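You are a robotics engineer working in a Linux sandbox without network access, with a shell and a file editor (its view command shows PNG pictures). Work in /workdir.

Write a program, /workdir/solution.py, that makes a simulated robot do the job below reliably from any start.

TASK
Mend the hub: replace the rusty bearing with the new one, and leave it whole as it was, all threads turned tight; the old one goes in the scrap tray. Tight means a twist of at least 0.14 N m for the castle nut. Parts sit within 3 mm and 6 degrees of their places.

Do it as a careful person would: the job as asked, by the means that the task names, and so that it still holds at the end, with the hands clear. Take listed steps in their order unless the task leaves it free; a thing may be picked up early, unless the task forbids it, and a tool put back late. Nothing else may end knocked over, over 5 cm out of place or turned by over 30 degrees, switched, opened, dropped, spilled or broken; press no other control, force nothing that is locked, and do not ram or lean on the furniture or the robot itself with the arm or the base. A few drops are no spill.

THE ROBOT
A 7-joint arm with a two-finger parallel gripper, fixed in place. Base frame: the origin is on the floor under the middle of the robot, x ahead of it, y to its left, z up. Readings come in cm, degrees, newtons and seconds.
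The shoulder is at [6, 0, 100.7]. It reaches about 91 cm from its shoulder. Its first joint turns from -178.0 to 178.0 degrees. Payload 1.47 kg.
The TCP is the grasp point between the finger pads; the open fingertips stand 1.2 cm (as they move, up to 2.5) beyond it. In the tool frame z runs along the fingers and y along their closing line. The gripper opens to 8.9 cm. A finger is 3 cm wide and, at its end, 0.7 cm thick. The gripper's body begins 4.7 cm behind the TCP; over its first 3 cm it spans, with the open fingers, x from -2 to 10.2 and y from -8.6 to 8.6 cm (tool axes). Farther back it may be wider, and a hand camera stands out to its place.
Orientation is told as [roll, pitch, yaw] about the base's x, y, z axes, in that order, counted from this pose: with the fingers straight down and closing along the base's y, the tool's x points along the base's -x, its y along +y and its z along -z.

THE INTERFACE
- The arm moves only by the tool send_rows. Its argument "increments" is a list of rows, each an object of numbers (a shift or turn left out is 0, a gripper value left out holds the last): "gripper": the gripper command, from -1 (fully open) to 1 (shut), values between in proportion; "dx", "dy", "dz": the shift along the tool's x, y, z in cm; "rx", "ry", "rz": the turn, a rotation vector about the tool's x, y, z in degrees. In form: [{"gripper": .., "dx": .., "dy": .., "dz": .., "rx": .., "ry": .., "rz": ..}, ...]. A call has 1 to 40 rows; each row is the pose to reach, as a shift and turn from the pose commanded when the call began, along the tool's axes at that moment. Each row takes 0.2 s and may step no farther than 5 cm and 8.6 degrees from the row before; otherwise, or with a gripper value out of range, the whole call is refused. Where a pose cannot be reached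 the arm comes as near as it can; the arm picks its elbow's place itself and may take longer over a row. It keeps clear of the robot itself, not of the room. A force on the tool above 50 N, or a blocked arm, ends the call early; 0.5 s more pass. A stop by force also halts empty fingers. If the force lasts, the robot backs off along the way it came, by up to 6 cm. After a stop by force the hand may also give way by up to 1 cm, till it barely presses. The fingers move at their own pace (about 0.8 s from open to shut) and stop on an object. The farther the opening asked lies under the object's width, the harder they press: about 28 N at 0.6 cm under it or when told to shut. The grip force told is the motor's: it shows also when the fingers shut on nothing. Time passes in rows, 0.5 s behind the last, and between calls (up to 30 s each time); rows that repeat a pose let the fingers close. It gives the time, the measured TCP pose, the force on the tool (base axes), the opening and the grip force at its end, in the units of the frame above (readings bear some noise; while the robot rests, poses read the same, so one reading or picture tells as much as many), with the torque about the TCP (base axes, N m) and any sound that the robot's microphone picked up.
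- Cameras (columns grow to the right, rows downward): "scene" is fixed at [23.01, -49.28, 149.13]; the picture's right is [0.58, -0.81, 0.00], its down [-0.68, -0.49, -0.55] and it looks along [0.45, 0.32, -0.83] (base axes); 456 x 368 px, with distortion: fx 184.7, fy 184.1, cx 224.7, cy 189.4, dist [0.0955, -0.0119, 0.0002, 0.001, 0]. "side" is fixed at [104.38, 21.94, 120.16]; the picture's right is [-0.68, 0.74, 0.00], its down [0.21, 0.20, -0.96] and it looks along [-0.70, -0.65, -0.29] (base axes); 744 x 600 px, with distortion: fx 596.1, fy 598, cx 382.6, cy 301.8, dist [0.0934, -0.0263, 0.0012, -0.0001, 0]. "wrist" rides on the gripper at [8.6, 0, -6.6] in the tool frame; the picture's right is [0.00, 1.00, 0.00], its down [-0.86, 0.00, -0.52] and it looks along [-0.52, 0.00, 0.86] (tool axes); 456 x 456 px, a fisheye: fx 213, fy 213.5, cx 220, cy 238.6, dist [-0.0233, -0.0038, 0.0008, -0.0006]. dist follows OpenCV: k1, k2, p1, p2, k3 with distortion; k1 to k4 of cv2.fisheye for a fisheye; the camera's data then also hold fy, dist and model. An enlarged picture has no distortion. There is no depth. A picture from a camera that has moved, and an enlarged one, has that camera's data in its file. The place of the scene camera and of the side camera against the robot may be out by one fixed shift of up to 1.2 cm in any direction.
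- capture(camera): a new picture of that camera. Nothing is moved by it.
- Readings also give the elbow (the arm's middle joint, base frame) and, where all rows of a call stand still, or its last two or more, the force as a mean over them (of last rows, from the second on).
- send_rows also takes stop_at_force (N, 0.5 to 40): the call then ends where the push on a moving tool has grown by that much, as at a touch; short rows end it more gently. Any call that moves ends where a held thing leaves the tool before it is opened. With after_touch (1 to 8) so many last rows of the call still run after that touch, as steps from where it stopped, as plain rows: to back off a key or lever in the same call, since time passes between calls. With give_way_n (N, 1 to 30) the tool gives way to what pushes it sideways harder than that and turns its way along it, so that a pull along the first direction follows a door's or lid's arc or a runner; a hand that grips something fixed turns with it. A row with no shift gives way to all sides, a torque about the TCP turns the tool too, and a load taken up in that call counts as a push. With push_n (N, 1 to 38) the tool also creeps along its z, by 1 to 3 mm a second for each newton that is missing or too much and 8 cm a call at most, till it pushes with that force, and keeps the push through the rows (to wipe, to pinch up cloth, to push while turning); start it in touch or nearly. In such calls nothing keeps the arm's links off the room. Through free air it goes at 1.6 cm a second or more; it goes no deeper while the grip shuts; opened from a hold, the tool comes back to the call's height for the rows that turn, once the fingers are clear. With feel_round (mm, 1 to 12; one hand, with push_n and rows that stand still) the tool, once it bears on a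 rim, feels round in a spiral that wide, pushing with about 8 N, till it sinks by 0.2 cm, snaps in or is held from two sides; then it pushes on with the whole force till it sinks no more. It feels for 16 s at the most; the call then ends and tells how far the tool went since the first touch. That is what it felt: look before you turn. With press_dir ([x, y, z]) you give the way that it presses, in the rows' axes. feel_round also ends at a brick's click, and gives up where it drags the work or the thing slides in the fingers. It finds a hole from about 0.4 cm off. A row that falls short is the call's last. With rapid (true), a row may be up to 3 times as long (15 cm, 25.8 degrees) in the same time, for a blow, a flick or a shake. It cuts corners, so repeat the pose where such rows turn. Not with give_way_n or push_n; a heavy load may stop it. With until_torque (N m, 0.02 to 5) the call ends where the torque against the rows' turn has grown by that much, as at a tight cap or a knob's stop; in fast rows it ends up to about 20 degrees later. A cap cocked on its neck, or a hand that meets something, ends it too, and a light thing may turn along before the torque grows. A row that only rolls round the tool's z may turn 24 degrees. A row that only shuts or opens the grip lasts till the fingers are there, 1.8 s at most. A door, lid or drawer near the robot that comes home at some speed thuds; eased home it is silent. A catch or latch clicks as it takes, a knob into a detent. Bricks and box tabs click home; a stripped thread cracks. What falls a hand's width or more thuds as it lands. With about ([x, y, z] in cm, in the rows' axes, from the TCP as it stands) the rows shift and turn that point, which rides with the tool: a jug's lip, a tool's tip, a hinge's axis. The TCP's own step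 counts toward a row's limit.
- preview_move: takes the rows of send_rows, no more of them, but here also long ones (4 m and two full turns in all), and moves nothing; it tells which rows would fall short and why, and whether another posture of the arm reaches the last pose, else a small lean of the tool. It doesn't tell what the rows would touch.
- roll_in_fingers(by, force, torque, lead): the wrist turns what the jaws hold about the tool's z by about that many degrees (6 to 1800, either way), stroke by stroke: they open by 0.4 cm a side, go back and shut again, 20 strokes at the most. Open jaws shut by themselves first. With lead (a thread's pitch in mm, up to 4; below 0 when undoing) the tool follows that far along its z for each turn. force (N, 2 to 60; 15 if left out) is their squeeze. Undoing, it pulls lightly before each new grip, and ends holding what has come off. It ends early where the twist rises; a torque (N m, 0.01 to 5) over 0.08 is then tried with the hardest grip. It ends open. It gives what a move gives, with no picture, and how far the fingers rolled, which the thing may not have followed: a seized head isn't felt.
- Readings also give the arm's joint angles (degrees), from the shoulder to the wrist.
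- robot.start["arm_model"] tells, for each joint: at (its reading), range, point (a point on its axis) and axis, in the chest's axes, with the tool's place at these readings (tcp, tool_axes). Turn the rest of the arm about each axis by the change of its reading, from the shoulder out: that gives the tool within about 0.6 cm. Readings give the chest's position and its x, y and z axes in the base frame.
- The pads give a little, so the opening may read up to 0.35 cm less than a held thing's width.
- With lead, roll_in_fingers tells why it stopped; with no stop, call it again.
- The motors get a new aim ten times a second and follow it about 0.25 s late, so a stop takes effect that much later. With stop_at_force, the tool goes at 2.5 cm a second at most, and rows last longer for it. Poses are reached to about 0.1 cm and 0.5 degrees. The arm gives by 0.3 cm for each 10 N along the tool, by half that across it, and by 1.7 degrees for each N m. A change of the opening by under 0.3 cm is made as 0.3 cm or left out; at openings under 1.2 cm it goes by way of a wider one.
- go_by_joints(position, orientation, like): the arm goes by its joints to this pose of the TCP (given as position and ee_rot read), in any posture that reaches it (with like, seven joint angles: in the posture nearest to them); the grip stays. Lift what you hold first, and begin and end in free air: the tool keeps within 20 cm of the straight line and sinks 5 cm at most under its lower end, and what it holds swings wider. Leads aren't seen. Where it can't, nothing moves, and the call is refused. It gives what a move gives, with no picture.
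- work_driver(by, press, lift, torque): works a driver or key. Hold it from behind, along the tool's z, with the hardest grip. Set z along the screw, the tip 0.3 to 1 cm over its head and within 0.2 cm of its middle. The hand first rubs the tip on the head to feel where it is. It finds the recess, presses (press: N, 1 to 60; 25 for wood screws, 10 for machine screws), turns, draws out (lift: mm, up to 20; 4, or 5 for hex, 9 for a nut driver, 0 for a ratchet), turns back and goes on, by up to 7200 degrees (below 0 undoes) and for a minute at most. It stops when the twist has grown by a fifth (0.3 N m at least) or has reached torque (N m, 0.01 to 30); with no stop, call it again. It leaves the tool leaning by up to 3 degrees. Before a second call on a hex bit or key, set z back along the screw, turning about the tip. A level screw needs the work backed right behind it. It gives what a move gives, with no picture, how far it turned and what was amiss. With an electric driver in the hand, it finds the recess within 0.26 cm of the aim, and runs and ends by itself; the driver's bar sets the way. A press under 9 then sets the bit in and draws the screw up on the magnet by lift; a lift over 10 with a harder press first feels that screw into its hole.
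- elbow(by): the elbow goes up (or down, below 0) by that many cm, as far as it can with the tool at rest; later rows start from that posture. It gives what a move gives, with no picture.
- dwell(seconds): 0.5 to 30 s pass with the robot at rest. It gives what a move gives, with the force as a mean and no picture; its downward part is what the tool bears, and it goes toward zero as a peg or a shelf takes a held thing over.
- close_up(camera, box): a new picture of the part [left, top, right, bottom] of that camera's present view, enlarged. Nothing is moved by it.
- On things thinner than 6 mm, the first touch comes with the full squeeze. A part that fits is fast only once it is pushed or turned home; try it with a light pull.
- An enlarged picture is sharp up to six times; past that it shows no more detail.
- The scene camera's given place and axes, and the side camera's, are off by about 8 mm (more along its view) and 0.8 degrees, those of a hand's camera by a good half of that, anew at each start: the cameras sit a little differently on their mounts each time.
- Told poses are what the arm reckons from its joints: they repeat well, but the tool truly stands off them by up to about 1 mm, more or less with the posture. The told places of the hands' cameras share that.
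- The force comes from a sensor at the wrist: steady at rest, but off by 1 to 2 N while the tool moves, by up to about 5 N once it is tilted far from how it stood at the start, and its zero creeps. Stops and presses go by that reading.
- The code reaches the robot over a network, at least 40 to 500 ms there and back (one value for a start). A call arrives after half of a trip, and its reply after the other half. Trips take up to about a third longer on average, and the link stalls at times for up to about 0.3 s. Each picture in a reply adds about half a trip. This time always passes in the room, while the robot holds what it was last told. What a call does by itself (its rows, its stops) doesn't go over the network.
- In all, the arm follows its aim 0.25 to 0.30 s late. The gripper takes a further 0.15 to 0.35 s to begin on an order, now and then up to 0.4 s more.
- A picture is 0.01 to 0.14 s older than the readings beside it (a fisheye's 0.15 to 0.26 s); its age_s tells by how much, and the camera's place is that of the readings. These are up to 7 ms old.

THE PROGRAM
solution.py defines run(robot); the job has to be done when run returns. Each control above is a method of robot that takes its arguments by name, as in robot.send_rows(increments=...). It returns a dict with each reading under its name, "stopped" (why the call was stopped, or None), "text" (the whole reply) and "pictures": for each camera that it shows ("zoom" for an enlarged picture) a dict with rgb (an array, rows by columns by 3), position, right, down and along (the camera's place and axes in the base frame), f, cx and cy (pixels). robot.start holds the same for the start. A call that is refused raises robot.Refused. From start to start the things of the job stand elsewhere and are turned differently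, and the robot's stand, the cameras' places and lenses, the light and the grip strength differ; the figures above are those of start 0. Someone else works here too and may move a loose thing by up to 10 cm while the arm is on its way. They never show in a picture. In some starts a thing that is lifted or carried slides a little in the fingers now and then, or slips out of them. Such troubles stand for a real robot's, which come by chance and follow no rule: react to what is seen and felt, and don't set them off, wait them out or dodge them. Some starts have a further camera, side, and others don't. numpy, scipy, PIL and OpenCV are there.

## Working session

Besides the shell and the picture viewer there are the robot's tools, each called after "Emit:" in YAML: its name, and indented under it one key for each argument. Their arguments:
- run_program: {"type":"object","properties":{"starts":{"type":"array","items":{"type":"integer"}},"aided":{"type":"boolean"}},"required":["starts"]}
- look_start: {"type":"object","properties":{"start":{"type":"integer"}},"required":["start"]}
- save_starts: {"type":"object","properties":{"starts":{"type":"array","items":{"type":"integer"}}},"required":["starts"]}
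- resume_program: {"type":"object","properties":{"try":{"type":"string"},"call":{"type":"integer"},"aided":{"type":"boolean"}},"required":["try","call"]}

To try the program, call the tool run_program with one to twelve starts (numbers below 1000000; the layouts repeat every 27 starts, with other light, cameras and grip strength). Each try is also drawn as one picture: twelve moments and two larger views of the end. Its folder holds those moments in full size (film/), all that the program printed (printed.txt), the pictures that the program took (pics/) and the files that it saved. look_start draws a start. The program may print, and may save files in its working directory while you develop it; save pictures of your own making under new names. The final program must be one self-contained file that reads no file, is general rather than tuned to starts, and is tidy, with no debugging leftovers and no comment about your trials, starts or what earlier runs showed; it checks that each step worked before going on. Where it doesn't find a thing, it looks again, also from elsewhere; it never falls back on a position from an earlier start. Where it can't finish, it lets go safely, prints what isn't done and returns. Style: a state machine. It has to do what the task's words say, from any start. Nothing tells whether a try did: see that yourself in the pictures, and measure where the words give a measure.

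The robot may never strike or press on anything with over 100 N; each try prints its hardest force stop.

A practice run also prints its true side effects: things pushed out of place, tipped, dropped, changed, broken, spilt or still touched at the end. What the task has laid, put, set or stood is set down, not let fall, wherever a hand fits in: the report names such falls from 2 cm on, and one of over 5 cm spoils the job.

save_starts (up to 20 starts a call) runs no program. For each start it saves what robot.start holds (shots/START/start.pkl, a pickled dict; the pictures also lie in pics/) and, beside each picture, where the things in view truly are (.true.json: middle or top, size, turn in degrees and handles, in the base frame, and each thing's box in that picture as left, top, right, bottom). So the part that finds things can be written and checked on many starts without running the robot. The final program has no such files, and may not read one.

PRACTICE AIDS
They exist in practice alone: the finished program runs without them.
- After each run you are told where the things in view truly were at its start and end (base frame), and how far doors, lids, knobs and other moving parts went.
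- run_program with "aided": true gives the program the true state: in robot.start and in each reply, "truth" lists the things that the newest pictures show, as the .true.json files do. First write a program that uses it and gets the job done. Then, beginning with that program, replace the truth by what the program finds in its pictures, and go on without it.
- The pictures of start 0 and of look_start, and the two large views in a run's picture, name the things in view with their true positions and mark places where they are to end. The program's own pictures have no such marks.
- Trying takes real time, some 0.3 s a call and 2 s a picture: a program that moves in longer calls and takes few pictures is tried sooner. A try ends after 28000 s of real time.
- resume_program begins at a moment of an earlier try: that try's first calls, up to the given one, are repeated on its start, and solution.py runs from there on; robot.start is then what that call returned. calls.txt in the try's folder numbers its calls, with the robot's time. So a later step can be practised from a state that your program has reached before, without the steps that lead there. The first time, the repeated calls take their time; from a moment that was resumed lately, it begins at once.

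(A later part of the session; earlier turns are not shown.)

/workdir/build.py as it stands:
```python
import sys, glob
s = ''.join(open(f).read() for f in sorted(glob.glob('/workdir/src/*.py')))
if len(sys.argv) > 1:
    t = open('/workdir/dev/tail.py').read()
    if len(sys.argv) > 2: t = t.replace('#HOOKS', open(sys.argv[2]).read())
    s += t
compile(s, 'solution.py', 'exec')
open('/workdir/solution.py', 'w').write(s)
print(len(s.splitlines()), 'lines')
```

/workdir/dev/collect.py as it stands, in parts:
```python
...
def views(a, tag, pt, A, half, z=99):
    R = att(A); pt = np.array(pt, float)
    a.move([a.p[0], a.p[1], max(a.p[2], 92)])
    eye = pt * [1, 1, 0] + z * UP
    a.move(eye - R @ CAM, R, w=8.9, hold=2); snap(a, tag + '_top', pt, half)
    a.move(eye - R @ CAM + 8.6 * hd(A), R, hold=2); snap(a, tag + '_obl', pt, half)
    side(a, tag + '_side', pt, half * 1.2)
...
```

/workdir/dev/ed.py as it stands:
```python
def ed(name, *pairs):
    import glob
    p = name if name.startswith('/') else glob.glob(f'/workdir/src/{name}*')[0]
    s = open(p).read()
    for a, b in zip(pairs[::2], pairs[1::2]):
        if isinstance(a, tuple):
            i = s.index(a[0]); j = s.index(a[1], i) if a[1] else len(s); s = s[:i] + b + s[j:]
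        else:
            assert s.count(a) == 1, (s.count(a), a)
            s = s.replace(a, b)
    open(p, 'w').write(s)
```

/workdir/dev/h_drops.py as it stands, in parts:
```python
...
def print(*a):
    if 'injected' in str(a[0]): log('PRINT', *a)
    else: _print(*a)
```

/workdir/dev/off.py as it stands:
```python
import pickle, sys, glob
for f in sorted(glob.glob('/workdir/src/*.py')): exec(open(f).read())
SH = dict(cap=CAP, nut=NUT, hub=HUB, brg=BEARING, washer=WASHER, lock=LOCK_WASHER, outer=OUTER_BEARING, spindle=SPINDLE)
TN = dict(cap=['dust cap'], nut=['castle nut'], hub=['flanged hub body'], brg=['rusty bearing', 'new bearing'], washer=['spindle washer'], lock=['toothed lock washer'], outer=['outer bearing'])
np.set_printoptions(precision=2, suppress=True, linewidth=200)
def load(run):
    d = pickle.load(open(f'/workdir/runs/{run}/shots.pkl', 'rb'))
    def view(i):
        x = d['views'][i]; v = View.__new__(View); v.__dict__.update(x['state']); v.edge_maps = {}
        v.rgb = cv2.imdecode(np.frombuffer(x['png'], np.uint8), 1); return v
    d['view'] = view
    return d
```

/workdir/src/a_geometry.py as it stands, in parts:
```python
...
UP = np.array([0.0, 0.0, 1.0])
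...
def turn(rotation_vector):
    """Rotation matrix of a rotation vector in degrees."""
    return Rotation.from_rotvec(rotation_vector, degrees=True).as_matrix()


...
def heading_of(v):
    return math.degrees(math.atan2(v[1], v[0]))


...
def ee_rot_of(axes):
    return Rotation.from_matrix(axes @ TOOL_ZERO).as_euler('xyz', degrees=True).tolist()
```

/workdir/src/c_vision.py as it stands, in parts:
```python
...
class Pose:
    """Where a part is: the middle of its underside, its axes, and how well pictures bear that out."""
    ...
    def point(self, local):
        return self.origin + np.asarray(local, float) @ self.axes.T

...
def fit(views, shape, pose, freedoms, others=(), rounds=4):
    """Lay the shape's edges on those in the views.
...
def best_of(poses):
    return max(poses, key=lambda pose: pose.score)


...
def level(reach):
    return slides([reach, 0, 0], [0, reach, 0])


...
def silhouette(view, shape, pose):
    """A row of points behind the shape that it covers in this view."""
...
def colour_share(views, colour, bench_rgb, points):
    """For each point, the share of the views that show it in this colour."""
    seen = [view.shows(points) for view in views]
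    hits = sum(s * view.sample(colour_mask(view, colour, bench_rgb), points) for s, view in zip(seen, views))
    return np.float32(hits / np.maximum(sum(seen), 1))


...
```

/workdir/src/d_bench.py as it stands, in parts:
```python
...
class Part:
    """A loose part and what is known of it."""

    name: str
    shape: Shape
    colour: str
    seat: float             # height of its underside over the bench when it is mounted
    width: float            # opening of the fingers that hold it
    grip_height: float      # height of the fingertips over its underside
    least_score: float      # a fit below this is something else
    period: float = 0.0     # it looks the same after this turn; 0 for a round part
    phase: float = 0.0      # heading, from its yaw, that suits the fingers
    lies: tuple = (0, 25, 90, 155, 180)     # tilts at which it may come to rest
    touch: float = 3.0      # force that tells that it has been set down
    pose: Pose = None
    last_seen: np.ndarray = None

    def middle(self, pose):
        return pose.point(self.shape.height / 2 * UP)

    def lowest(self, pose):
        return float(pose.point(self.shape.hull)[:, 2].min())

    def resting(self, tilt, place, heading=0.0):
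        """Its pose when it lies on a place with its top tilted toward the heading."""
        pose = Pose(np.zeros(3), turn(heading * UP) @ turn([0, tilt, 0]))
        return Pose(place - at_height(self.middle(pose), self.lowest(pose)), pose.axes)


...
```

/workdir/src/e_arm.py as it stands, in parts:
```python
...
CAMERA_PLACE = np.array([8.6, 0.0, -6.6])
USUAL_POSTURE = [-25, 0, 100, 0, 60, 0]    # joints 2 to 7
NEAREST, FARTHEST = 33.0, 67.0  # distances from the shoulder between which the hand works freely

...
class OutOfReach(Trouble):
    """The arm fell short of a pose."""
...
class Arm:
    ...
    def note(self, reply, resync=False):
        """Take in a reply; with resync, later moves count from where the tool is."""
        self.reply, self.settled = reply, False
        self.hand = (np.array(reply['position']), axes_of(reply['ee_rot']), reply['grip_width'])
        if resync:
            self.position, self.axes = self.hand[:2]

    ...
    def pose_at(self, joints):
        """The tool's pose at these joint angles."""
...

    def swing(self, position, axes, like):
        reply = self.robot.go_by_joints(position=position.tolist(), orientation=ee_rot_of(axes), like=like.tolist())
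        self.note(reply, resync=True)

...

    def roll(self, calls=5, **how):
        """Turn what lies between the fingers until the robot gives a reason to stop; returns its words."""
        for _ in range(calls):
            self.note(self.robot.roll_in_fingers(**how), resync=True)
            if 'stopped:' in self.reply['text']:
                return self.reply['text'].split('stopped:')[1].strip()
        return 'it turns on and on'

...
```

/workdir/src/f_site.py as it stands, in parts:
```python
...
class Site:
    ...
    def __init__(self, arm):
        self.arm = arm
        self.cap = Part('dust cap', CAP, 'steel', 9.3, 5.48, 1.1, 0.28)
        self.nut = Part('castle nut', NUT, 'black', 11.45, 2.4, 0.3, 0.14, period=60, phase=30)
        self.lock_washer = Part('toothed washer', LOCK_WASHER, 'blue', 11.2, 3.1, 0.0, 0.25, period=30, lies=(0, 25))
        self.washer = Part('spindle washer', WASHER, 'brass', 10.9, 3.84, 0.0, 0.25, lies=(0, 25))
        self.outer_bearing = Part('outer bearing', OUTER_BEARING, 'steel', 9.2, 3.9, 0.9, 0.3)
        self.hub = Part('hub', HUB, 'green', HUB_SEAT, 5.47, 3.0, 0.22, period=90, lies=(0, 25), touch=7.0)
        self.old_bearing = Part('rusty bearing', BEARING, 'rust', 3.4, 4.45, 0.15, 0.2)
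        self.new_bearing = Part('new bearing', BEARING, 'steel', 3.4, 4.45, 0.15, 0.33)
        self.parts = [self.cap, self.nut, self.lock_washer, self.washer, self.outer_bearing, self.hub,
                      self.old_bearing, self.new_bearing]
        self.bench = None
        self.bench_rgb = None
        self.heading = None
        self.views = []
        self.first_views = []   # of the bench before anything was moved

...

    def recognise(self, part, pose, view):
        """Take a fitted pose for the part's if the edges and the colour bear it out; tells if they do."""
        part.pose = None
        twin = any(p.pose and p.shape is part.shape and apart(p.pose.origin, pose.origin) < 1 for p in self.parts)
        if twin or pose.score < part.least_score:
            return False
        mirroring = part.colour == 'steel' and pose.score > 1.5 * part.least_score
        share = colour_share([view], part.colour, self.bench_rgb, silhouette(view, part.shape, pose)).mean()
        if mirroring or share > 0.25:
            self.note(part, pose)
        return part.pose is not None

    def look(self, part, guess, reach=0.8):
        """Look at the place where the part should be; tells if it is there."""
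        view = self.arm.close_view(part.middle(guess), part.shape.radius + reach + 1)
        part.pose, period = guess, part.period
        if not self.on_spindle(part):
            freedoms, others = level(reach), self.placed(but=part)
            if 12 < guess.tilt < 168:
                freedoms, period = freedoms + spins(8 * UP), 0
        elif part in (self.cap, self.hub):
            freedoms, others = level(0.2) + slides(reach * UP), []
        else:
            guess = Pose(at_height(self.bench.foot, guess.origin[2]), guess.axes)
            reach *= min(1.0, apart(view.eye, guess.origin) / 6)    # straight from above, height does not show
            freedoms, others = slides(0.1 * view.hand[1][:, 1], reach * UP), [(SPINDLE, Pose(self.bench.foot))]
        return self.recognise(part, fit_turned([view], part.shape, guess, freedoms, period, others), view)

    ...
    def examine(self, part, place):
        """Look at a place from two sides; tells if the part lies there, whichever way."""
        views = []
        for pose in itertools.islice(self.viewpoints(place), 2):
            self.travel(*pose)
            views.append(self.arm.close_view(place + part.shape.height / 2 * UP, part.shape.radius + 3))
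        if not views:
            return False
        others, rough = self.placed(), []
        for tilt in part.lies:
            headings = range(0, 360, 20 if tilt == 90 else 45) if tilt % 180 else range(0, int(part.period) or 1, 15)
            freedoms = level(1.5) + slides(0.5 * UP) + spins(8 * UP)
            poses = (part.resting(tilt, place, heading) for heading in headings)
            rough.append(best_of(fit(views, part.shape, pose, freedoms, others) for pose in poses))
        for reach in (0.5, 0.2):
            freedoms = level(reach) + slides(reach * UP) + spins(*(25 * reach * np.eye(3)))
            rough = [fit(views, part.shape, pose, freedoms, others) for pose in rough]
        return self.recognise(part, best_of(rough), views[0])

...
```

```bash
cd /workdir; cat > dev/t10.py <<'E'
import sys,glob,os; sys.path.insert(0,'/workdir/dev')
from off import *
COL=dict(cap='steel',nut='black',hub='green',brg=None)
rows=[]
for r in sorted(glob.glob('/workdir/runs/0[23][0189]_*')):
    r=os.path.basename(r)
    if r<'028' or not os.path.exists(f'/workdir/runs/{r}/shots.pkl'): continue
    d=load(r)
    if 'views' not in d: continue
    V=d['views']
    for i in range(len(V)-1):
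        a,b=V[i]['fits'],V[i+1]['fits']
        if len(b)>=6 and len(a)==len(b) and np.allclose(a[-1][1],b[-1][1]):
            n,o,ax,s=a[-1]; sh=SH[n]; p=Pose(o,ax)
            if n=='hub' and V[i]['tag']=='find_hub': continue
            vs=[d['view'](i),d['view'](i+1)]
            T=V[i+1]['truth']; ts=[T[k] for k in TN[n] if k in T]
            if not ts: continue
            c=p.point(sh.height/2*UP); t=min(ts,key=lambda t:np.linalg.norm(c-t['centre'])); e=np.linalg.norm(c-t['centre'])
            ss=[fit([v],sh,p,level(0.05),rounds=1).score for v in vs]
            col=COL[n] or ('rust' if V[i]['tag']=='scrap_old_bearing' else 'steel')
            sc=[colour_share([v],col,d['bench_rgb'],silhouette(v,sh,p)).mean() for v in vs]
            rows.append((n,col,'TRUE' if e<0.7 else 'false',s,min(ss),max(ss),min(sc),max(sc),p.tilt,t['tilt'],r,i))
for x in sorted(rows,key=lambda x:(x[:3],-x[3])):
    if x[2]=='TRUE' or x[3]>0.13: print('%s %s %s s %.2f per %.2f %.2f col %.2f %.2f tilt %.0f tt %s %s #%d'%x)
E
python dev/t10.py > /tmp/o.txt; wc -l /tmp/o.txt; awk '{k=$1$2$3; c[k]++; if ($3=="TRUE" || c[k]<=14) print}' /tmp/o.txt
```

```text
100 /tmp/o.txt
brg rust TRUE s 0.49 per 0.48 0.50 col 0.93 0.93 tilt 1 tt 0 031_start53 #81
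brg rust TRUE s 0.49 per 0.47 0.50 col 0.95 0.96 tilt 10 tt 11 031_start53 #77
brg rust TRUE s 0.45 per 0.45 0.49 col 0.88 0.90 tilt 27 tt 27 031_start41 #54
brg rust TRUE s 0.44 per 0.47 0.49 col 0.87 0.89 tilt 30 tt 30 031_start41 #58
brg steel TRUE s 0.76 per 0.75 0.77 col 0.61 0.65 tilt 0 tt 0 031_start53 #21
brg steel TRUE s 0.75 per 0.75 0.77 col 0.57 0.59 tilt 1 tt 0 031_start41 #19
brg steel TRUE s 0.75 per 0.75 0.77 col 0.56 0.64 tilt 0 tt 0 031_start0 #19
brg steel TRUE s 0.74 per 0.73 0.74 col 0.60 0.62 tilt 0 tt 0 031_start34 #21
brg steel TRUE s 0.73 per 0.74 0.75 col 0.65 0.68 tilt 0 tt 0 031_start53 #98
brg steel TRUE s 0.67 per 0.68 0.71 col 0.56 0.59 tilt 0 tt 0 031_start6 #21
brg steel false s 0.27 per 0.27 0.28 col 0.01 0.04 tilt 167 tt 0 031_start53 #19
brg steel false s 0.27 per 0.25 0.30 col 0.01 0.02 tilt 165 tt 0 031_start34 #19
brg steel false s 0.26 per 0.26 0.26 col 0.02 0.02 tilt 167 tt 0 031_start6 #19
cap steel TRUE s 0.55 per 0.50 0.59 col 0.73 1.00 tilt 167 tt 168 031_start6 #99
cap steel TRUE s 0.51 per 0.51 0.51 col 0.69 0.73 tilt 0 tt 0 031_start53 #25
cap steel TRUE s 0.48 per 0.47 0.49 col 0.69 0.70 tilt 0 tt 0 031_start53 #138
cap steel TRUE s 0.45 per 0.45 0.45 col 0.57 0.61 tilt 0 tt 0 031_start6 #124
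cap steel TRUE s 0.45 per 0.43 0.46 col 0.71 0.72 tilt 0 tt 0 031_start0 #32
cap steel TRUE s 0.42 per 0.41 0.43 col 0.69 0.72 tilt 0 tt 0 031_start0 #23
cap steel TRUE s 0.40 per 0.37 0.43 col 0.68 0.72 tilt 0 tt 0 031_start0 #35
cap steel TRUE s 0.40 per 0.36 0.44 col 0.81 0.83 tilt 179 tt 180 031_start6 #112
cap steel TRUE s 0.39 per 0.41 0.42 col 0.65 0.71 tilt 1 tt 0 031_start41 #121
cap steel TRUE s 0.34 per 0.34 0.35 col 0.48 0.50 tilt 89 tt 90 031_start6 #118
hub green TRUE s 0.15 per 0.09 0.21 col 0.74 0.96 tilt 27 tt 132 031_start0 #135
hub green TRUE s 0.15 per 0.09 0.20 col 0.74 0.96 tilt 27 tt 132 031_start0 #120
hub green TRUE s 0.15 per 0.09 0.20 col 0.72 0.97 tilt 25 tt 132 031_start0 #58
hub green TRUE s 0.15 per 0.08 0.20 col 0.73 0.97 tilt 27 tt 132 031_start0 #105
hub green TRUE s 0.14 per 0.08 0.20 col 0.73 0.97 tilt 28 tt 132 031_start0 #180
hub green TRUE s 0.14 per 0.08 0.20 col 0.72 0.97 tilt 27 tt 132 031_start0 #210
hub green TRUE s 0.14 per 0.08 0.20 col 0.72 0.97 tilt 27 tt 132 031_start0 #195
hub green TRUE s 0.14 per 0.09 0.19 col 0.74 0.97 tilt 27 tt 132 031_start0 #90
hub green TRUE s 0.14 per 0.09 0.19 col 0.73 0.96 tilt 26 tt 132 031_start0 #73
hub green TRUE s 0.14 per 0.09 0.18 col 0.73 0.97 tilt 26 tt 132 031_start0 #150
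hub green false s 0.15 per 0.08 0.22 col 0.76 0.98 tilt 32 tt 132 031_start0 #165
hub green false s 0.13 per 0.12 0.14 col 0.00 0.00 tilt 23 tt 132 031_start0 #82
nut black TRUE s 0.44 per 0.43 0.44 col 0.58 0.73 tilt 180 tt 180 031_start53 #43
nut black TRUE s 0.41 per 0.39 0.42 col 0.49 0.93 tilt 179 tt 180 031_start34 #41
nut black TRUE s 0.38 per 0.38 0.39 col 0.53 0.73 tilt 178 tt 180 031_start34 #38
nut black TRUE s 0.37 per 0.33 0.43 col 0.91 0.99 tilt 90 tt 90 031_start6 #35
nut black TRUE s 0.37 per 0.34 0.40 col 0.65 0.99 tilt 90 tt 90 031_start53 #50
nut black TRUE s 0.34 per 0.33 0.36 col 0.84 0.89 tilt 0 tt 0 031_start53 #60
nut black TRUE s 0.33 per 0.32 0.34 col 0.87 0.97 tilt 0 tt 0 031_start53 #56
nut black TRUE s 0.29 per 0.29 0.29 col 0.98 0.99 tilt 1 tt 0 031_start6 #41
nut black TRUE s 0.29 per 0.31 0.32 col 0.89 0.98 tilt 2 tt 0 031_start41 #105
nut black TRUE s 0.29 per 0.28 0.30 col 0.97 0.98 tilt 0 tt 0 031_start6 #32
nut black TRUE s 0.27 per 0.28 0.31 col 0.90 0.92 tilt 3 tt 0 031_start41 #101
nut black TRUE s 0.17 per 0.10 0.25 col 0.62 0.67 tilt 84 tt 114 031_start34 #108
nut black TRUE s 0.16 per 0.10 0.23 col 0.61 0.69 tilt 84 tt 114 031_start34 #123
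nut black TRUE s 0.16 per 0.11 0.21 col 0.59 0.66 tilt 86 tt 114 031_start34 #132
nut black TRUE s 0.16 per 0.11 0.22 col 0.61 0.66 tilt 84 tt 114 031_start34 #141
nut black TRUE s 0.16 per 0.10 0.22 col 0.59 0.68 tilt 86 tt 114 031_start34 #53
nut black TRUE s 0.15 per 0.10 0.20 col 0.59 0.69 tilt 84 tt 114 031_start34 #135
nut black TRUE s 0.15 per 0.10 0.21 col 0.61 0.67 tilt 86 tt 114 031_start34 #105
nut black TRUE s 0.15 per 0.09 0.21 col 0.60 0.66 tilt 86 tt 114 031_start34 #240
nut black TRUE s 0.15 per 0.10 0.21 col 0.61 0.68 tilt 84 tt 114 031_start34 #246
nut black TRUE s 0.15 per 0.11 0.19 col 0.58 0.67 tilt 84 tt 114 031_start34 #261
nut black TRUE s 0.15 per 0.10 0.22 col 0.60 0.65 tilt 86 tt 114 031_start34 #156
nut black TRUE s 0.15 per 0.11 0.20 col 0.58 0.67 tilt 84 tt 114 031_start34 #243
nut black TRUE s 0.15 per 0.11 0.21 col 0.59 0.67 tilt 87 tt 114 031_start34 #62
nut black TRUE s 0.15 per 0.14 0.16 col 0.64 0.67 tilt 89 tt 114 031_start34 #144
nut black TRUE s 0.15 per 0.10 0.20 col 0.61 0.67 tilt 84 tt 114 031_start34 #181
nut black TRUE s 0.15 per 0.11 0.19 col 0.60 0.67 tilt 86 tt 114 031_start34 #255
nut black TRUE s 0.14 per 0.13 0.15 col 0.63 0.70 tilt 87 tt 114 031_start34 #111
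nut black TRUE s 0.14 per 0.10 0.20 col 0.60 0.67 tilt 86 tt 114 031_start34 #120
nut black TRUE s 0.14 per 0.09 0.20 col 0.63 0.65 tilt 89 tt 114 031_start34 #65
nut black TRUE s 0.14 per 0.10 0.19 col 0.59 0.69 tilt 84 tt 114 031_start34 #138
nut black TRUE s 0.14 per 0.10 0.20 col 0.62 0.67 tilt 84 tt 114 031_start34 #159
nut black TRUE s 0.14 per 0.10 0.19 col 0.61 0.65 tilt 90 tt 114 031_start34 #258
nut black TRUE s 0.14 per 0.08 0.22 col 0.57 0.66 tilt 85 tt 114 031_start34 #74
nut black TRUE s 0.14 per 0.08 0.20 col 0.60 0.64 tilt 83 tt 114 031_start34 #68
nut black TRUE s 0.13 per 0.09 0.19 col 0.66 0.68 tilt 84 tt 114 031_start34 #56
nut black TRUE s 0.13 per 0.13 0.14 col 0.64 0.71 tilt 88 tt 114 031_start34 #184
nut black TRUE s 0.13 per 0.12 0.14 col 0.65 0.69 tilt 88 tt 114 031_start34 #150
nut black TRUE s 0.12 per 0.12 0.14 col 0.66 0.71 tilt 87 tt 114 031_start34 #249
nut black TRUE s 0.12 per 0.07 0.18 col 0.70 0.76 tilt 155 tt 114 031_start34 #47
nut black TRUE s 0.12 per 0.09 0.16 col 0.67 0.69 tilt 83 tt 114 031_start34 #162
nut black TRUE s 0.12 per 0.12 0.12 col 0.55 0.68 tilt 154 tt 114 031_start34 #190
nut black TRUE s 0.12 per 0.10 0.16 col 0.54 0.69 tilt 157 tt 114 031_start34 #168
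nut black TRUE s 0.12 per 0.12 0.12 col 0.71 0.73 tilt 88 tt 114 031_start34 #126
nut black TRUE s 0.12 per 0.07 0.17 col 0.58 0.64 tilt 174 tt 114 031_start34 #211
nut black false s 0.25 per 0.14 0.35 col 0.00 0.36 tilt 86 tt 114 031_start34 #228
nut black false s 0.24 per 0.11 0.35 col 0.00 0.33 tilt 86 tt 114 031_start34 #222
nut black false s 0.23 per 0.09 0.36 col 0.08 0.36 tilt 87 tt 114 031_start34 #84
nut black false s 0.23 per 0.10 0.34 col 0.08 0.41 tilt 84 tt 114 031_start34 #78
nut black false s 0.23 per 0.11 0.34 col 0.00 0.38 tilt 85 tt 114 031_start34 #93
nut black false s 0.23 per 0.10 0.34 col 0.10 0.38 tilt 85 tt 114 031_start34 #81
nut black false s 0.22 per 0.10 0.32 col 0.08 0.38 tilt 85 tt 114 031_start34 #216
nut black false s 0.22 per 0.09 0.33 col 0.08 0.47 tilt 87 tt 114 031_start34 #87
nut black false s 0.22 per 0.11 0.33 col 0.00 0.29 tilt 86 tt 114 031_start34 #231
nut black false s 0.22 per 0.09 0.33 col 0.00 0.21 tilt 86 tt 114 031_start34 #234
nut black false s 0.22 per 0.09 0.34 col 0.08 0.48 tilt 87 tt 114 031_start34 #213
nut black false s 0.18 per 0.02 0.35 col 0.03 0.05 tilt 94 tt 114 031_start34 #99
nut black false s 0.16 per 0.15 0.18 col 0.00 0.37 tilt 84 tt 114 031_start34 #225
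nut black false s 0.16 per 0.00 0.06 col 0.00 0.11 tilt 148 tt 180 031_start53 #37
```

```bash
cd /workdir/dev; cat > /tmp/e.py <<'E'
from ed import ed
ed('e_',
"USUAL_POSTURE = [-25, 0, 100, 0, 60, 0]    # joints 2 to 7\n",
"USUAL_POSTURES = ([-25, 0, 100, 0, 60, 0], [-25, 0, 130, 0, 60, 0], [0, 0, 100, 0, 60, 0])  # joints 2 to 7\n",
("    def swing(self","    def roll("),
'''    def swing(self, position, axes, like=None):
        """Go by the joints; tells if the robot found a way."""
        posture = {} if like is None else {'like': like.tolist()}
        try:
            reply = self.robot.go_by_joints(position=position.tolist(), orientation=ee_rot_of(axes), **posture)
        except self.robot.Refused:
            return False
        self.note(reply, resync=True)
        return True

    def go_by_joints(self, position, axes):
        """Go to a pose in free air, with the elbow up and the wrist unwound; by stages if the arm is wound up."""
        postures = [np.array([heading_of(position - self.shoulder), *posture]) for posture in USUAL_POSTURES]
        for stages_left in (4, 3, 2, 1):
            if any(self.swing(position, axes, posture) for posture in postures):
                return
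            self.note(self.robot.elbow(by=30), resync=True)
            stage = self.joints + (postures[0] - self.joints) / stages_left
            self.swing(*self.pose_at(stage), stage)
        if not any(self.swing(position, axes, posture) for posture in (*postures, None)):
            raise OutOfReach('the arm finds no way to its goal')

''')
ed('d_',
"    lies: tuple = (0, 25, 90, 155, 180)     # tilts at which it may come to rest\n",
"    lies: tuple = (0, 25, 55, 90, 120, 155, 180)    # tilts about which it may come to rest\n",
'''    def resting(self, tilt, place, heading=0.0):
        """Its pose when it lies on a place with its top tilted toward the heading."""
        pose = Pose(np.zeros(3), turn(heading * UP) @ turn([0, tilt, 0]))
''','''    def resting(self, tilt, place, heading=0.0, spin=0.0):
        """Its pose when it lies on a place, spun about its axis and with its top tilted toward the heading."""
        pose = Pose(np.zeros(3), turn(heading * UP) @ turn([0, tilt, 0]) @ turn(spin * UP))
''')
ed('f_',
"def recognise(self, part, pose, view):","def recognise(self, part, pose, views):",
'''        share = colour_share([view], part.colour, self.bench_rgb, silhouette(view, part.shape, pose)).mean()
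        if mirroring or share > 0.25:
''','''        shares = [colour_share([v], part.colour, self.bench_rgb, silhouette(v, part.shape, pose)).mean() for v in views]
        if mirroring or min(shares) > 0.25:
''',
"freedoms, period, others), view)","freedoms, period, others), [view])",
"best_of(rough), views[0])","best_of(rough), views)",
'''            poses = (part.resting(tilt, place, heading) for heading in headings)
''','''            spun = {0, part.period / 2} if tilt % 180 else {0}
            poses = (part.resting(tilt, place, heading, spin) for heading in headings for spin in spun)
''',
"headings = range(0, 360, 20 if tilt == 90 else 45) if","headings = range(0, 360, 20 if 45 < tilt < 135 else 45) if",
"lies=(0, 25), touch=7.0)","lies=(0, 20, 40, 110, 131, 155, 180),\n                        touch=7.0)",
)
E
PYTHONPATH=. python /tmp/e.py; cd ..; python build.py dev; grep -n "descend\|pick" runs/031_start0/log.txt | head; sed -n 335,358p runs/031_start0/log.txt | cut -c1-150; python - <<'E'
import sys; sys.path.insert(0,'dev')
from off import *
d=load('031_start0')
for k,t in d['views'][60]['truth'].items(): print(t)
E
```

```text
1761 lines
60: > pick dust cap 0.0 t 67.0
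84: > descend [ 32.28 -46.02  74.09] -45.00702642289851 [1] t 94.1
97: > pick dust cap 0.0 t 114.9
203: > pick dust cap 0.0 t 231.5
250: > descend [ 32.28 -46.02  74.09] -45.00702642289851 [1] t 279.8
265: < descend -0.09614386406771303
271: > pick castle nut 0.0 t 306.3
306: > descend [ 36.78 -53.02  74.09] -45.00702642289851 [1] t 532.9
323: < descend -0.16845089451851436
329: > pick hub 0.0 t 565.7
   foot [ 62.26 -40.98  74.09] heading -45.00702642289851 mount [ 0.03  0.68  0.18 -0.42  0.34  0.22]
 > choose_way hub 0.0 t 572.2
 < choose_way Way(heading=np.float64(-45.00702642289851), tilt=0, spare=1.6)
  send 5  t: 574.4 p [62.22,-40.94,92.06] r [-0.1,0.0,135.1] F [0.2,0.1,0.2] T [-0.02,0.04,0.01] w 7.03 ff 0.1 j [-31.8,55.6,-11.1,41.5,9.3,83.5,5.7] 
  send 6 7 t: 576.4 p [62.28,-40.9,89.65] r [-0.1,0.0,135.1] F [0.2,0.2,0.8] T [-0.03,0.03,0.02] w 7.03 ff 0.1 j [-31.1,54.8,-11.1,46.9,9.3,78.9,5.5] 
    fit best hub s 0.517 [ 62.17 -40.93  77.37] moved [-0.11  0.09 -0.12] tilt 0 yaw -45 err [ 0.07 -0.03  0.02] true tilt 0 yaw -135.0 #50
 > choose_way hub 0.0 t 577.7
 < choose_way Way(heading=np.float64(-44.98614847841172), tilt=0, spare=1.6)
  send 2  t: 579.5 p [62.15,-40.89,89.65] r [0.0,0.0,135.1] F [0.3,0.1,0.3] T [-0.01,0.04,0.02] w 7.03 ff 0.1 j [-31.1,54.2,-11.2,48.0,9.3,78.5,5.3]  
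  send 4  t: 581.0 p [62.16,-40.9,89.67] r [-0.1,0.0,135.1] F [0.3,0.2,0.6] mF [0.32,0.19,0.38] T [-0.02,0.04,0.03] w 7.03 ff 0.1 j [-31.1,54.2,-11.2,
  send 14 4 t: 584.5 p [62.19,-40.91,83.52] r [-0.1,0.0,135.1] F [0.3,0.2,0.5] T [-0.02,0.04,0.01] w 7.03 ff 0.0 j [-30.5,55.9,-10.9,55.0,9.7,69.8,4.8
  send 8 3 t: 586.8 p [62.17,-40.89,82.58] r [-0.1,0.0,135.1] F [0.2,0.3,0.5] T [-0.04,0.03,0.01] w 7.03 ff 0.0 j [-30.5,56.3,-10.8,55.9,9.7,68.5,4.8]
  send 4  t: 588.4 p [62.19,-40.94,82.56] r [-0.1,0.0,135.1] F [0.1,0.5,0.7] mF [0.25,0.29,0.6] T [-0.06,0.02,0.01] w 7.03 ff 0.0 j [-30.6,56.5,-10.8,
  send 3  t: 590.3 p [62.18,-40.94,82.55] r [0.0,0.0,134.6] F [-0.1,-0.1,0.7] mF [0.13,0.13,0.59] T [-0.04,0.05,0.02] w 5.48 ff 23.5 j [-30.5,56.5,-10
 > lift t 590.3
  send 10  t: 593.0 p [62.22,-40.99,93.7] r [-0.1,0.0,134.6] F [0.3,0.0,-5.5] T [-0.01,0.05,0.01] w 5.48 ff 23.9 j [-32.4,56.9,-10.8,36.3,9.1,87.3,6.6
    fit check_grasp hub s 0.471 [ 62.23 -40.95  88.5 ] moved [ 0.02  0.02 -0.02] tilt 0 yaw -45 err [ 0.03  0.05 -0.05] true tilt 1 yaw -135.0 #51
    fit check_grasp hub s 0.480 [ 62.2  -40.9   88.55] moved [-0.03  0.04  0.05] tilt 1 yaw -45 err [ 0.03  0.06 -0.  ] true tilt 1 yaw -135.0 #51
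    fit check_grasp hub s 0.478 [ 62.19 -40.91  88.56] moved [-0.02  0.05  0.04] tilt 1 yaw -45 err [0.02 0.05 0.01] true tilt 1 yaw -135.0 #51
 > choose_place [29] (0, 0.0) t 594.3
 < choose_place (array([ 52.78, -20.02,  74.09]), -45.00702642289851)
 > descend [ 52.78 -20.02  74.09] -45.00702642289851 [1] t 594.3
  send 25  t: 597.5 p [59.68,-35.36,93.11] r [-0.1,0.1,134.6] F [0.2,0.1,0.5] T [-0.01,0.02,0.02] w 4.65 ff 0.0 j [-25.5,37.1,-11.9,71.5,7.6,72.0,8.0]
PRINT Trouble with lifting the hub off: the part slipped out of the fingers
{'name': 'new bearing', 'centre': [46.5, -39.4, 74.8], 'size': [4.6, 4.6, 1.6], 'yaw': -29.0, 'tilt': 0, 'foot_top_z': [74.0, 75.6]}
{'name': 'flanged hub body', 'centre': [55.8, -31.4, 77.9], 'size': [12.4, 12.4, 6.5], 'yaw': -159.0, 'tilt': 132, 'foot_top_z': [70.9, 84.9]}
{'name': 'dust cap', 'centre': [32.1, -46.0, 76.2], 'size': [5.5, 5.3, 4.4], 'yaw': -39.0, 'tilt': 0, 'foot_top_z': [74.0, 78.4]}
{'name': 'scrap', 'top': [49.9, -55.8, 74.4], 'size': [12.4, 10.4], 'yaw': -151.0}
{'name': 'copper head gasket', 'centre': [63.7, -8.4, 74.1], 'size': [8.3, 8.3, 0.2], 'yaw': -125.0, 'tilt': 0, 'foot_top_z': [74.0, 74.1]}
{'name': 'finned cylinder', 'centre': [36.8, -29.7, 77.3], 'size': [11.4, 8.9, 6.6], 'yaw': -45.0, 'tilt': 0, 'foot_top_z': [74.0, 80.6]}
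{'name': 'scrap tray', 'centre': [49.9, -55.8, 75.5], 'size': [13.0, 11.0, 3.0], 'yaw': -151.0, 'tilt': 0, 'foot_top_z': [74.0, 77.0]}
{'name': 'leaflet', 'centre': [72.9, -68.5, 87.3], 'size': [42.0, 19.3, 26.5], 'yaw': -141.0, 'tilt': 0, 'foot_top_z': [74.0, 100.5]}
{'name': 'outer bearing', 'centre': [54.4, -27.8, 74.8], 'size': [4.0, 4.0, 1.7], 'yaw': -137.0, 'tilt': 0, 'foot_top_z': [74.0, 75.7]}
{'name': 'spindle washer', 'centre': [45.2, -27.5, 74.1], 'size': [3.9, 3.7, 0.3], 'yaw': 17.0, 'tilt': 180, 'foot_top_z': [74.0, 74.3]}
{'name': 'toothed lock washer', 'centre': [45.3, -16.8, 74.1], 'size': [3.2, 3.0, 0.2], 'yaw': 132.0, 'tilt': 0, 'foot_top_z': [74.0, 74.2]}
{'name': 'castle nut', 'centre': [36.8, -53.2, 74.8], 'size': [2.4, 2.8, 1.6], 'yaw': -135.0, 'tilt': 0, 'foot_top_z': [74.0, 75.6]}
{'name': 'rusty bearing', 'centre': [62.2, -41.0, 78.2], 'size': [4.6, 4.6, 1.6], 'yaw': -135.0, 'tilt': 0, 'foot_top_z': [77.4, 79.0]}
```

Emit:
run_program:
  starts: [2,12,13,16,17,19,20]
  aided: true

```text
start 2: the program ran to its end; ended at 1140 s after 569 calls; force stops 0; side effects: none; picture: runs/033_start2/film.png
truly, at the start (base frame, cm): new bearing middle [56.4, -12.6, 74.8], turned 94.0 degrees; flanged hub body middle [63.0, 5.0, 80.6], turned -90.0 degrees; dust cap middle [63.0, 5.0, 85.5], turned -90.0 degrees; scrap top [68.1, -23.1, 74.4], turned -99.0 degrees; finned cylinder middle [37.0, -5.0, 77.3], turned 0.0 degrees; copper head gasket middle [41.0, 29.0, 74.1], turned -80.0 degrees
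truly, at the end (base frame, cm): new bearing middle [63.0, 4.9, 78.2], turned 78.0 degrees; flanged hub body middle [63.1, 4.9, 80.6], turned -90.0 degrees; dust cap middle [63.1, 4.9, 85.5], turned -89.0 degrees; rusty bearing middle [68.3, -23.1, 75.2], turned -92.0 degrees; scrap top [68.1, -23.1, 74.4], turned -99.0 degrees; finned cylinder middle [37.0, -5.0, 77.3], turned 0.0 degrees; copper head gasket middle [41.0, 29.0, 74.1], turned -80.0 degrees
Trouble with laying the rusty bearing in the scrap tray: the part slipped out of the fingers
The hub is mended.

start 12: the program ran to its end; ended at 975 s after 476 calls; force stops 0; side effects: none; picture: runs/033_start12/film.png
truly, at the start (base frame, cm): new bearing middle [53.7, 5.4, 74.8], turned 170.0 degrees; flanged hub body middle [63.0, 20.0, 80.6], turned -90.0 degrees; dust cap middle [63.0, 20.0, 85.5], turned -90.0 degrees; scrap top [68.5, 4.4, 74.4], turned 59.0 degrees; finned cylinder middle [37.0, 10.0, 77.3], turned 0.0 degrees
truly, at the end (base frame, cm): new bearing middle [63.1, 20.0, 78.2], turned 111.0 degrees; flanged hub body middle [63.1, 20.0, 80.6], turned -90.0 degrees; dust cap middle [63.1, 20.0, 85.5], turned -89.0 degrees; rusty bearing middle [68.4, 4.5, 75.2], turned -121.0 degrees; scrap top [68.5, 4.4, 74.4], turned 59.0 degrees; finned cylinder middle [37.0, 10.0, 77.3], turned 0.0 degrees; copper head gasket middle [41.0, 44.0, 74.1], turned -80.0 degrees
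The hub is mended.

start 13: the program ran to its end; ended at 1344 s after 585 calls; force stops 0; side effects: none; picture: runs/033_start13/film.png
truly, at the start (base frame, cm): new bearing middle [39.8, -40.1, 74.8], turned 76.0 degrees; flanged hub body middle [58.7, -37.5, 80.6], turned -135.0 degrees; dust cap middle [58.7, -37.5, 85.5], turned -135.0 degrees; scrap top [48.5, -49.2, 74.4], turned 116.0 degrees; finned cylinder middle [33.2, -26.2, 77.3], turned -45.0 degrees
truly, at the end (base frame, cm): new bearing middle [58.7, -37.5, 78.2], turned 78.0 degrees; flanged hub body middle [58.7, -37.5, 80.6], turned -135.0 degrees; dust cap middle [58.7, -37.5, 85.5], turned -135.0 degrees; rusty bearing middle [48.3, -49.3, 75.2], turned -74.0 degrees; scrap top [48.5, -49.2, 74.4], turned 116.0 degrees; finned cylinder middle [33.2, -26.2, 77.3], turned -45.0 degrees; copper head gasket middle [60.1, -4.9, 74.1], turned -125.0 degrees
Trouble with putting the hub back: the part slipped out of the fingers
The hub is mended.

start 16: the program ran to its end; ended at 1491 s after 738 calls; force stops 0; side effects: none; picture: runs/033_start16/film.png
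truly, at the start (base frame, cm): new bearing middle [50.1, -47.4, 74.8], turned 62.0 degrees; flanged hub body middle [62.2, -41.0, 80.6], turned -135.0 degrees; dust cap middle [62.2, -41.0, 85.5], turned -135.0 degrees; scrap top [31.0, -52.5, 74.4], turned 135.0 degrees
truly, at the end (base frame, cm): new bearing middle [62.2, -41.0, 78.2], turned 122.0 degrees; flanged hub body middle [62.2, -41.0, 80.6], turned -135.0 degrees; dust cap middle [62.2, -41.0, 85.5], turned -135.0 degrees; rusty bearing middle [31.2, -52.5, 75.2], turned -45.0 degrees; scrap top [31.0, -52.5, 74.4], turned 135.0 degrees; finned cylinder middle [36.8, -29.7, 77.3], turned -45.0 degrees; copper head gasket middle [63.7, -8.4, 74.1], turned -125.0 degrees
Trouble with lifting the hub off: the part slipped out of the fingers
The hub is mended.

start 17: the program ran to its end; ended at 1095 s after 491 calls; force stops 0; side effects: none; picture: runs/033_start17/film.png
truly, at the start (base frame, cm): new bearing middle [45.9, -41.7, 74.8], turned 106.0 degrees; flanged hub body middle [65.8, -30.4, 80.6], turned -135.0 degrees; dust cap middle [65.8, -30.4, 85.5], turned -135.0 degrees; scrap top [58.8, -47.3, 74.4], turned -127.0 degrees
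truly, at the end (base frame, cm): new bearing middle [65.7, -30.4, 78.2], turned 106.0 degrees; flanged hub body middle [65.8, -30.4, 80.6], turned -135.0 degrees; dust cap middle [65.8, -30.4, 85.5], turned -136.0 degrees; rusty bearing middle [58.9, -47.4, 75.2], turned -164.0 degrees; scrap top [58.8, -47.3, 74.4], turned -127.0 degrees; finned cylinder middle [40.3, -19.1, 77.3], turned -45.0 degrees; copper head gasket middle [67.2, 2.2, 74.1], turned -125.0 degrees
The hub is mended.

start 19: the program ran to its end; ended at 1112 s after 519 calls; force stops 0; side effects: none; picture: runs/033_start19/film.png
truly, at the start (base frame, cm): new bearing middle [52.8, 7.1, 74.8], turned 33.0 degrees; flanged hub body middle [63.0, 20.0, 80.6], turned -90.0 degrees; dust cap middle [63.0, 20.0, 85.5], turned -90.0 degrees; scrap top [64.7, -3.6, 74.4], turned -175.0 degrees; finned cylinder middle [37.0, 10.0, 77.3], turned 0.0 degrees; copper head gasket middle [41.0, 44.0, 74.1], turned -80.0 degrees
truly, at the end (base frame, cm): new bearing middle [63.0, 20.0, 78.2], turned -56.0 degrees; flanged hub body middle [63.1, 20.0, 80.6], turned -90.0 degrees; dust cap middle [63.1, 20.0, 85.5], turned -90.0 degrees; rusty bearing middle [64.8, -3.5, 75.2], turned 0.0 degrees; scrap top [64.7, -3.6, 74.4], turned -175.0 degrees; finned cylinder middle [37.0, 10.0, 77.3], turned 0.0 degrees; copper head gasket middle [41.0, 44.0, 74.1], turned -80.0 degrees
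The hub is mended.

start 20: the program ran to its end; ended at 1304 s after 581 calls; force stops 0; side effects: none; picture: runs/033_start20/film.png
truly, at the start (base frame, cm): new bearing middle [47.6, -2.3, 74.8], turned 4.0 degrees; flanged hub body middle [63.0, 20.0, 80.6], turned -90.0 degrees; dust cap middle [63.0, 20.0, 85.5], turned -90.0 degrees; scrap top [60.9, 2.3, 74.4], turned 101.0 degrees; finned cylinder middle [37.0, 10.0, 77.3], turned 0.0 degrees; scrap tray middle [60.9, 2.3, 75.5], turned 101.0 degrees
truly, at the end (base frame, cm): new bearing middle [63.0, 20.1, 78.2], turned -25.0 degrees; flanged hub body middle [63.0, 20.1, 80.6], turned -90.0 degrees; dust cap middle [63.0, 20.1, 85.5], turned -91.0 degrees; rusty bearing middle [61.0, 2.1, 75.2], turned -89.0 degrees; scrap top [60.9, 2.3, 74.4], turned 101.0 degrees; finned cylinder middle [37.0, 10.0, 77.3], turned 0.0 degrees; copper head gasket middle [41.0, 44.0, 74.1], turned -80.0 degrees; scrap tray middle [60.9, 2.3, 75.5], turned 101.0 degrees
Trouble with seating the new bearing: the new bearing does not go down on the spindle
The hub is mended.
```

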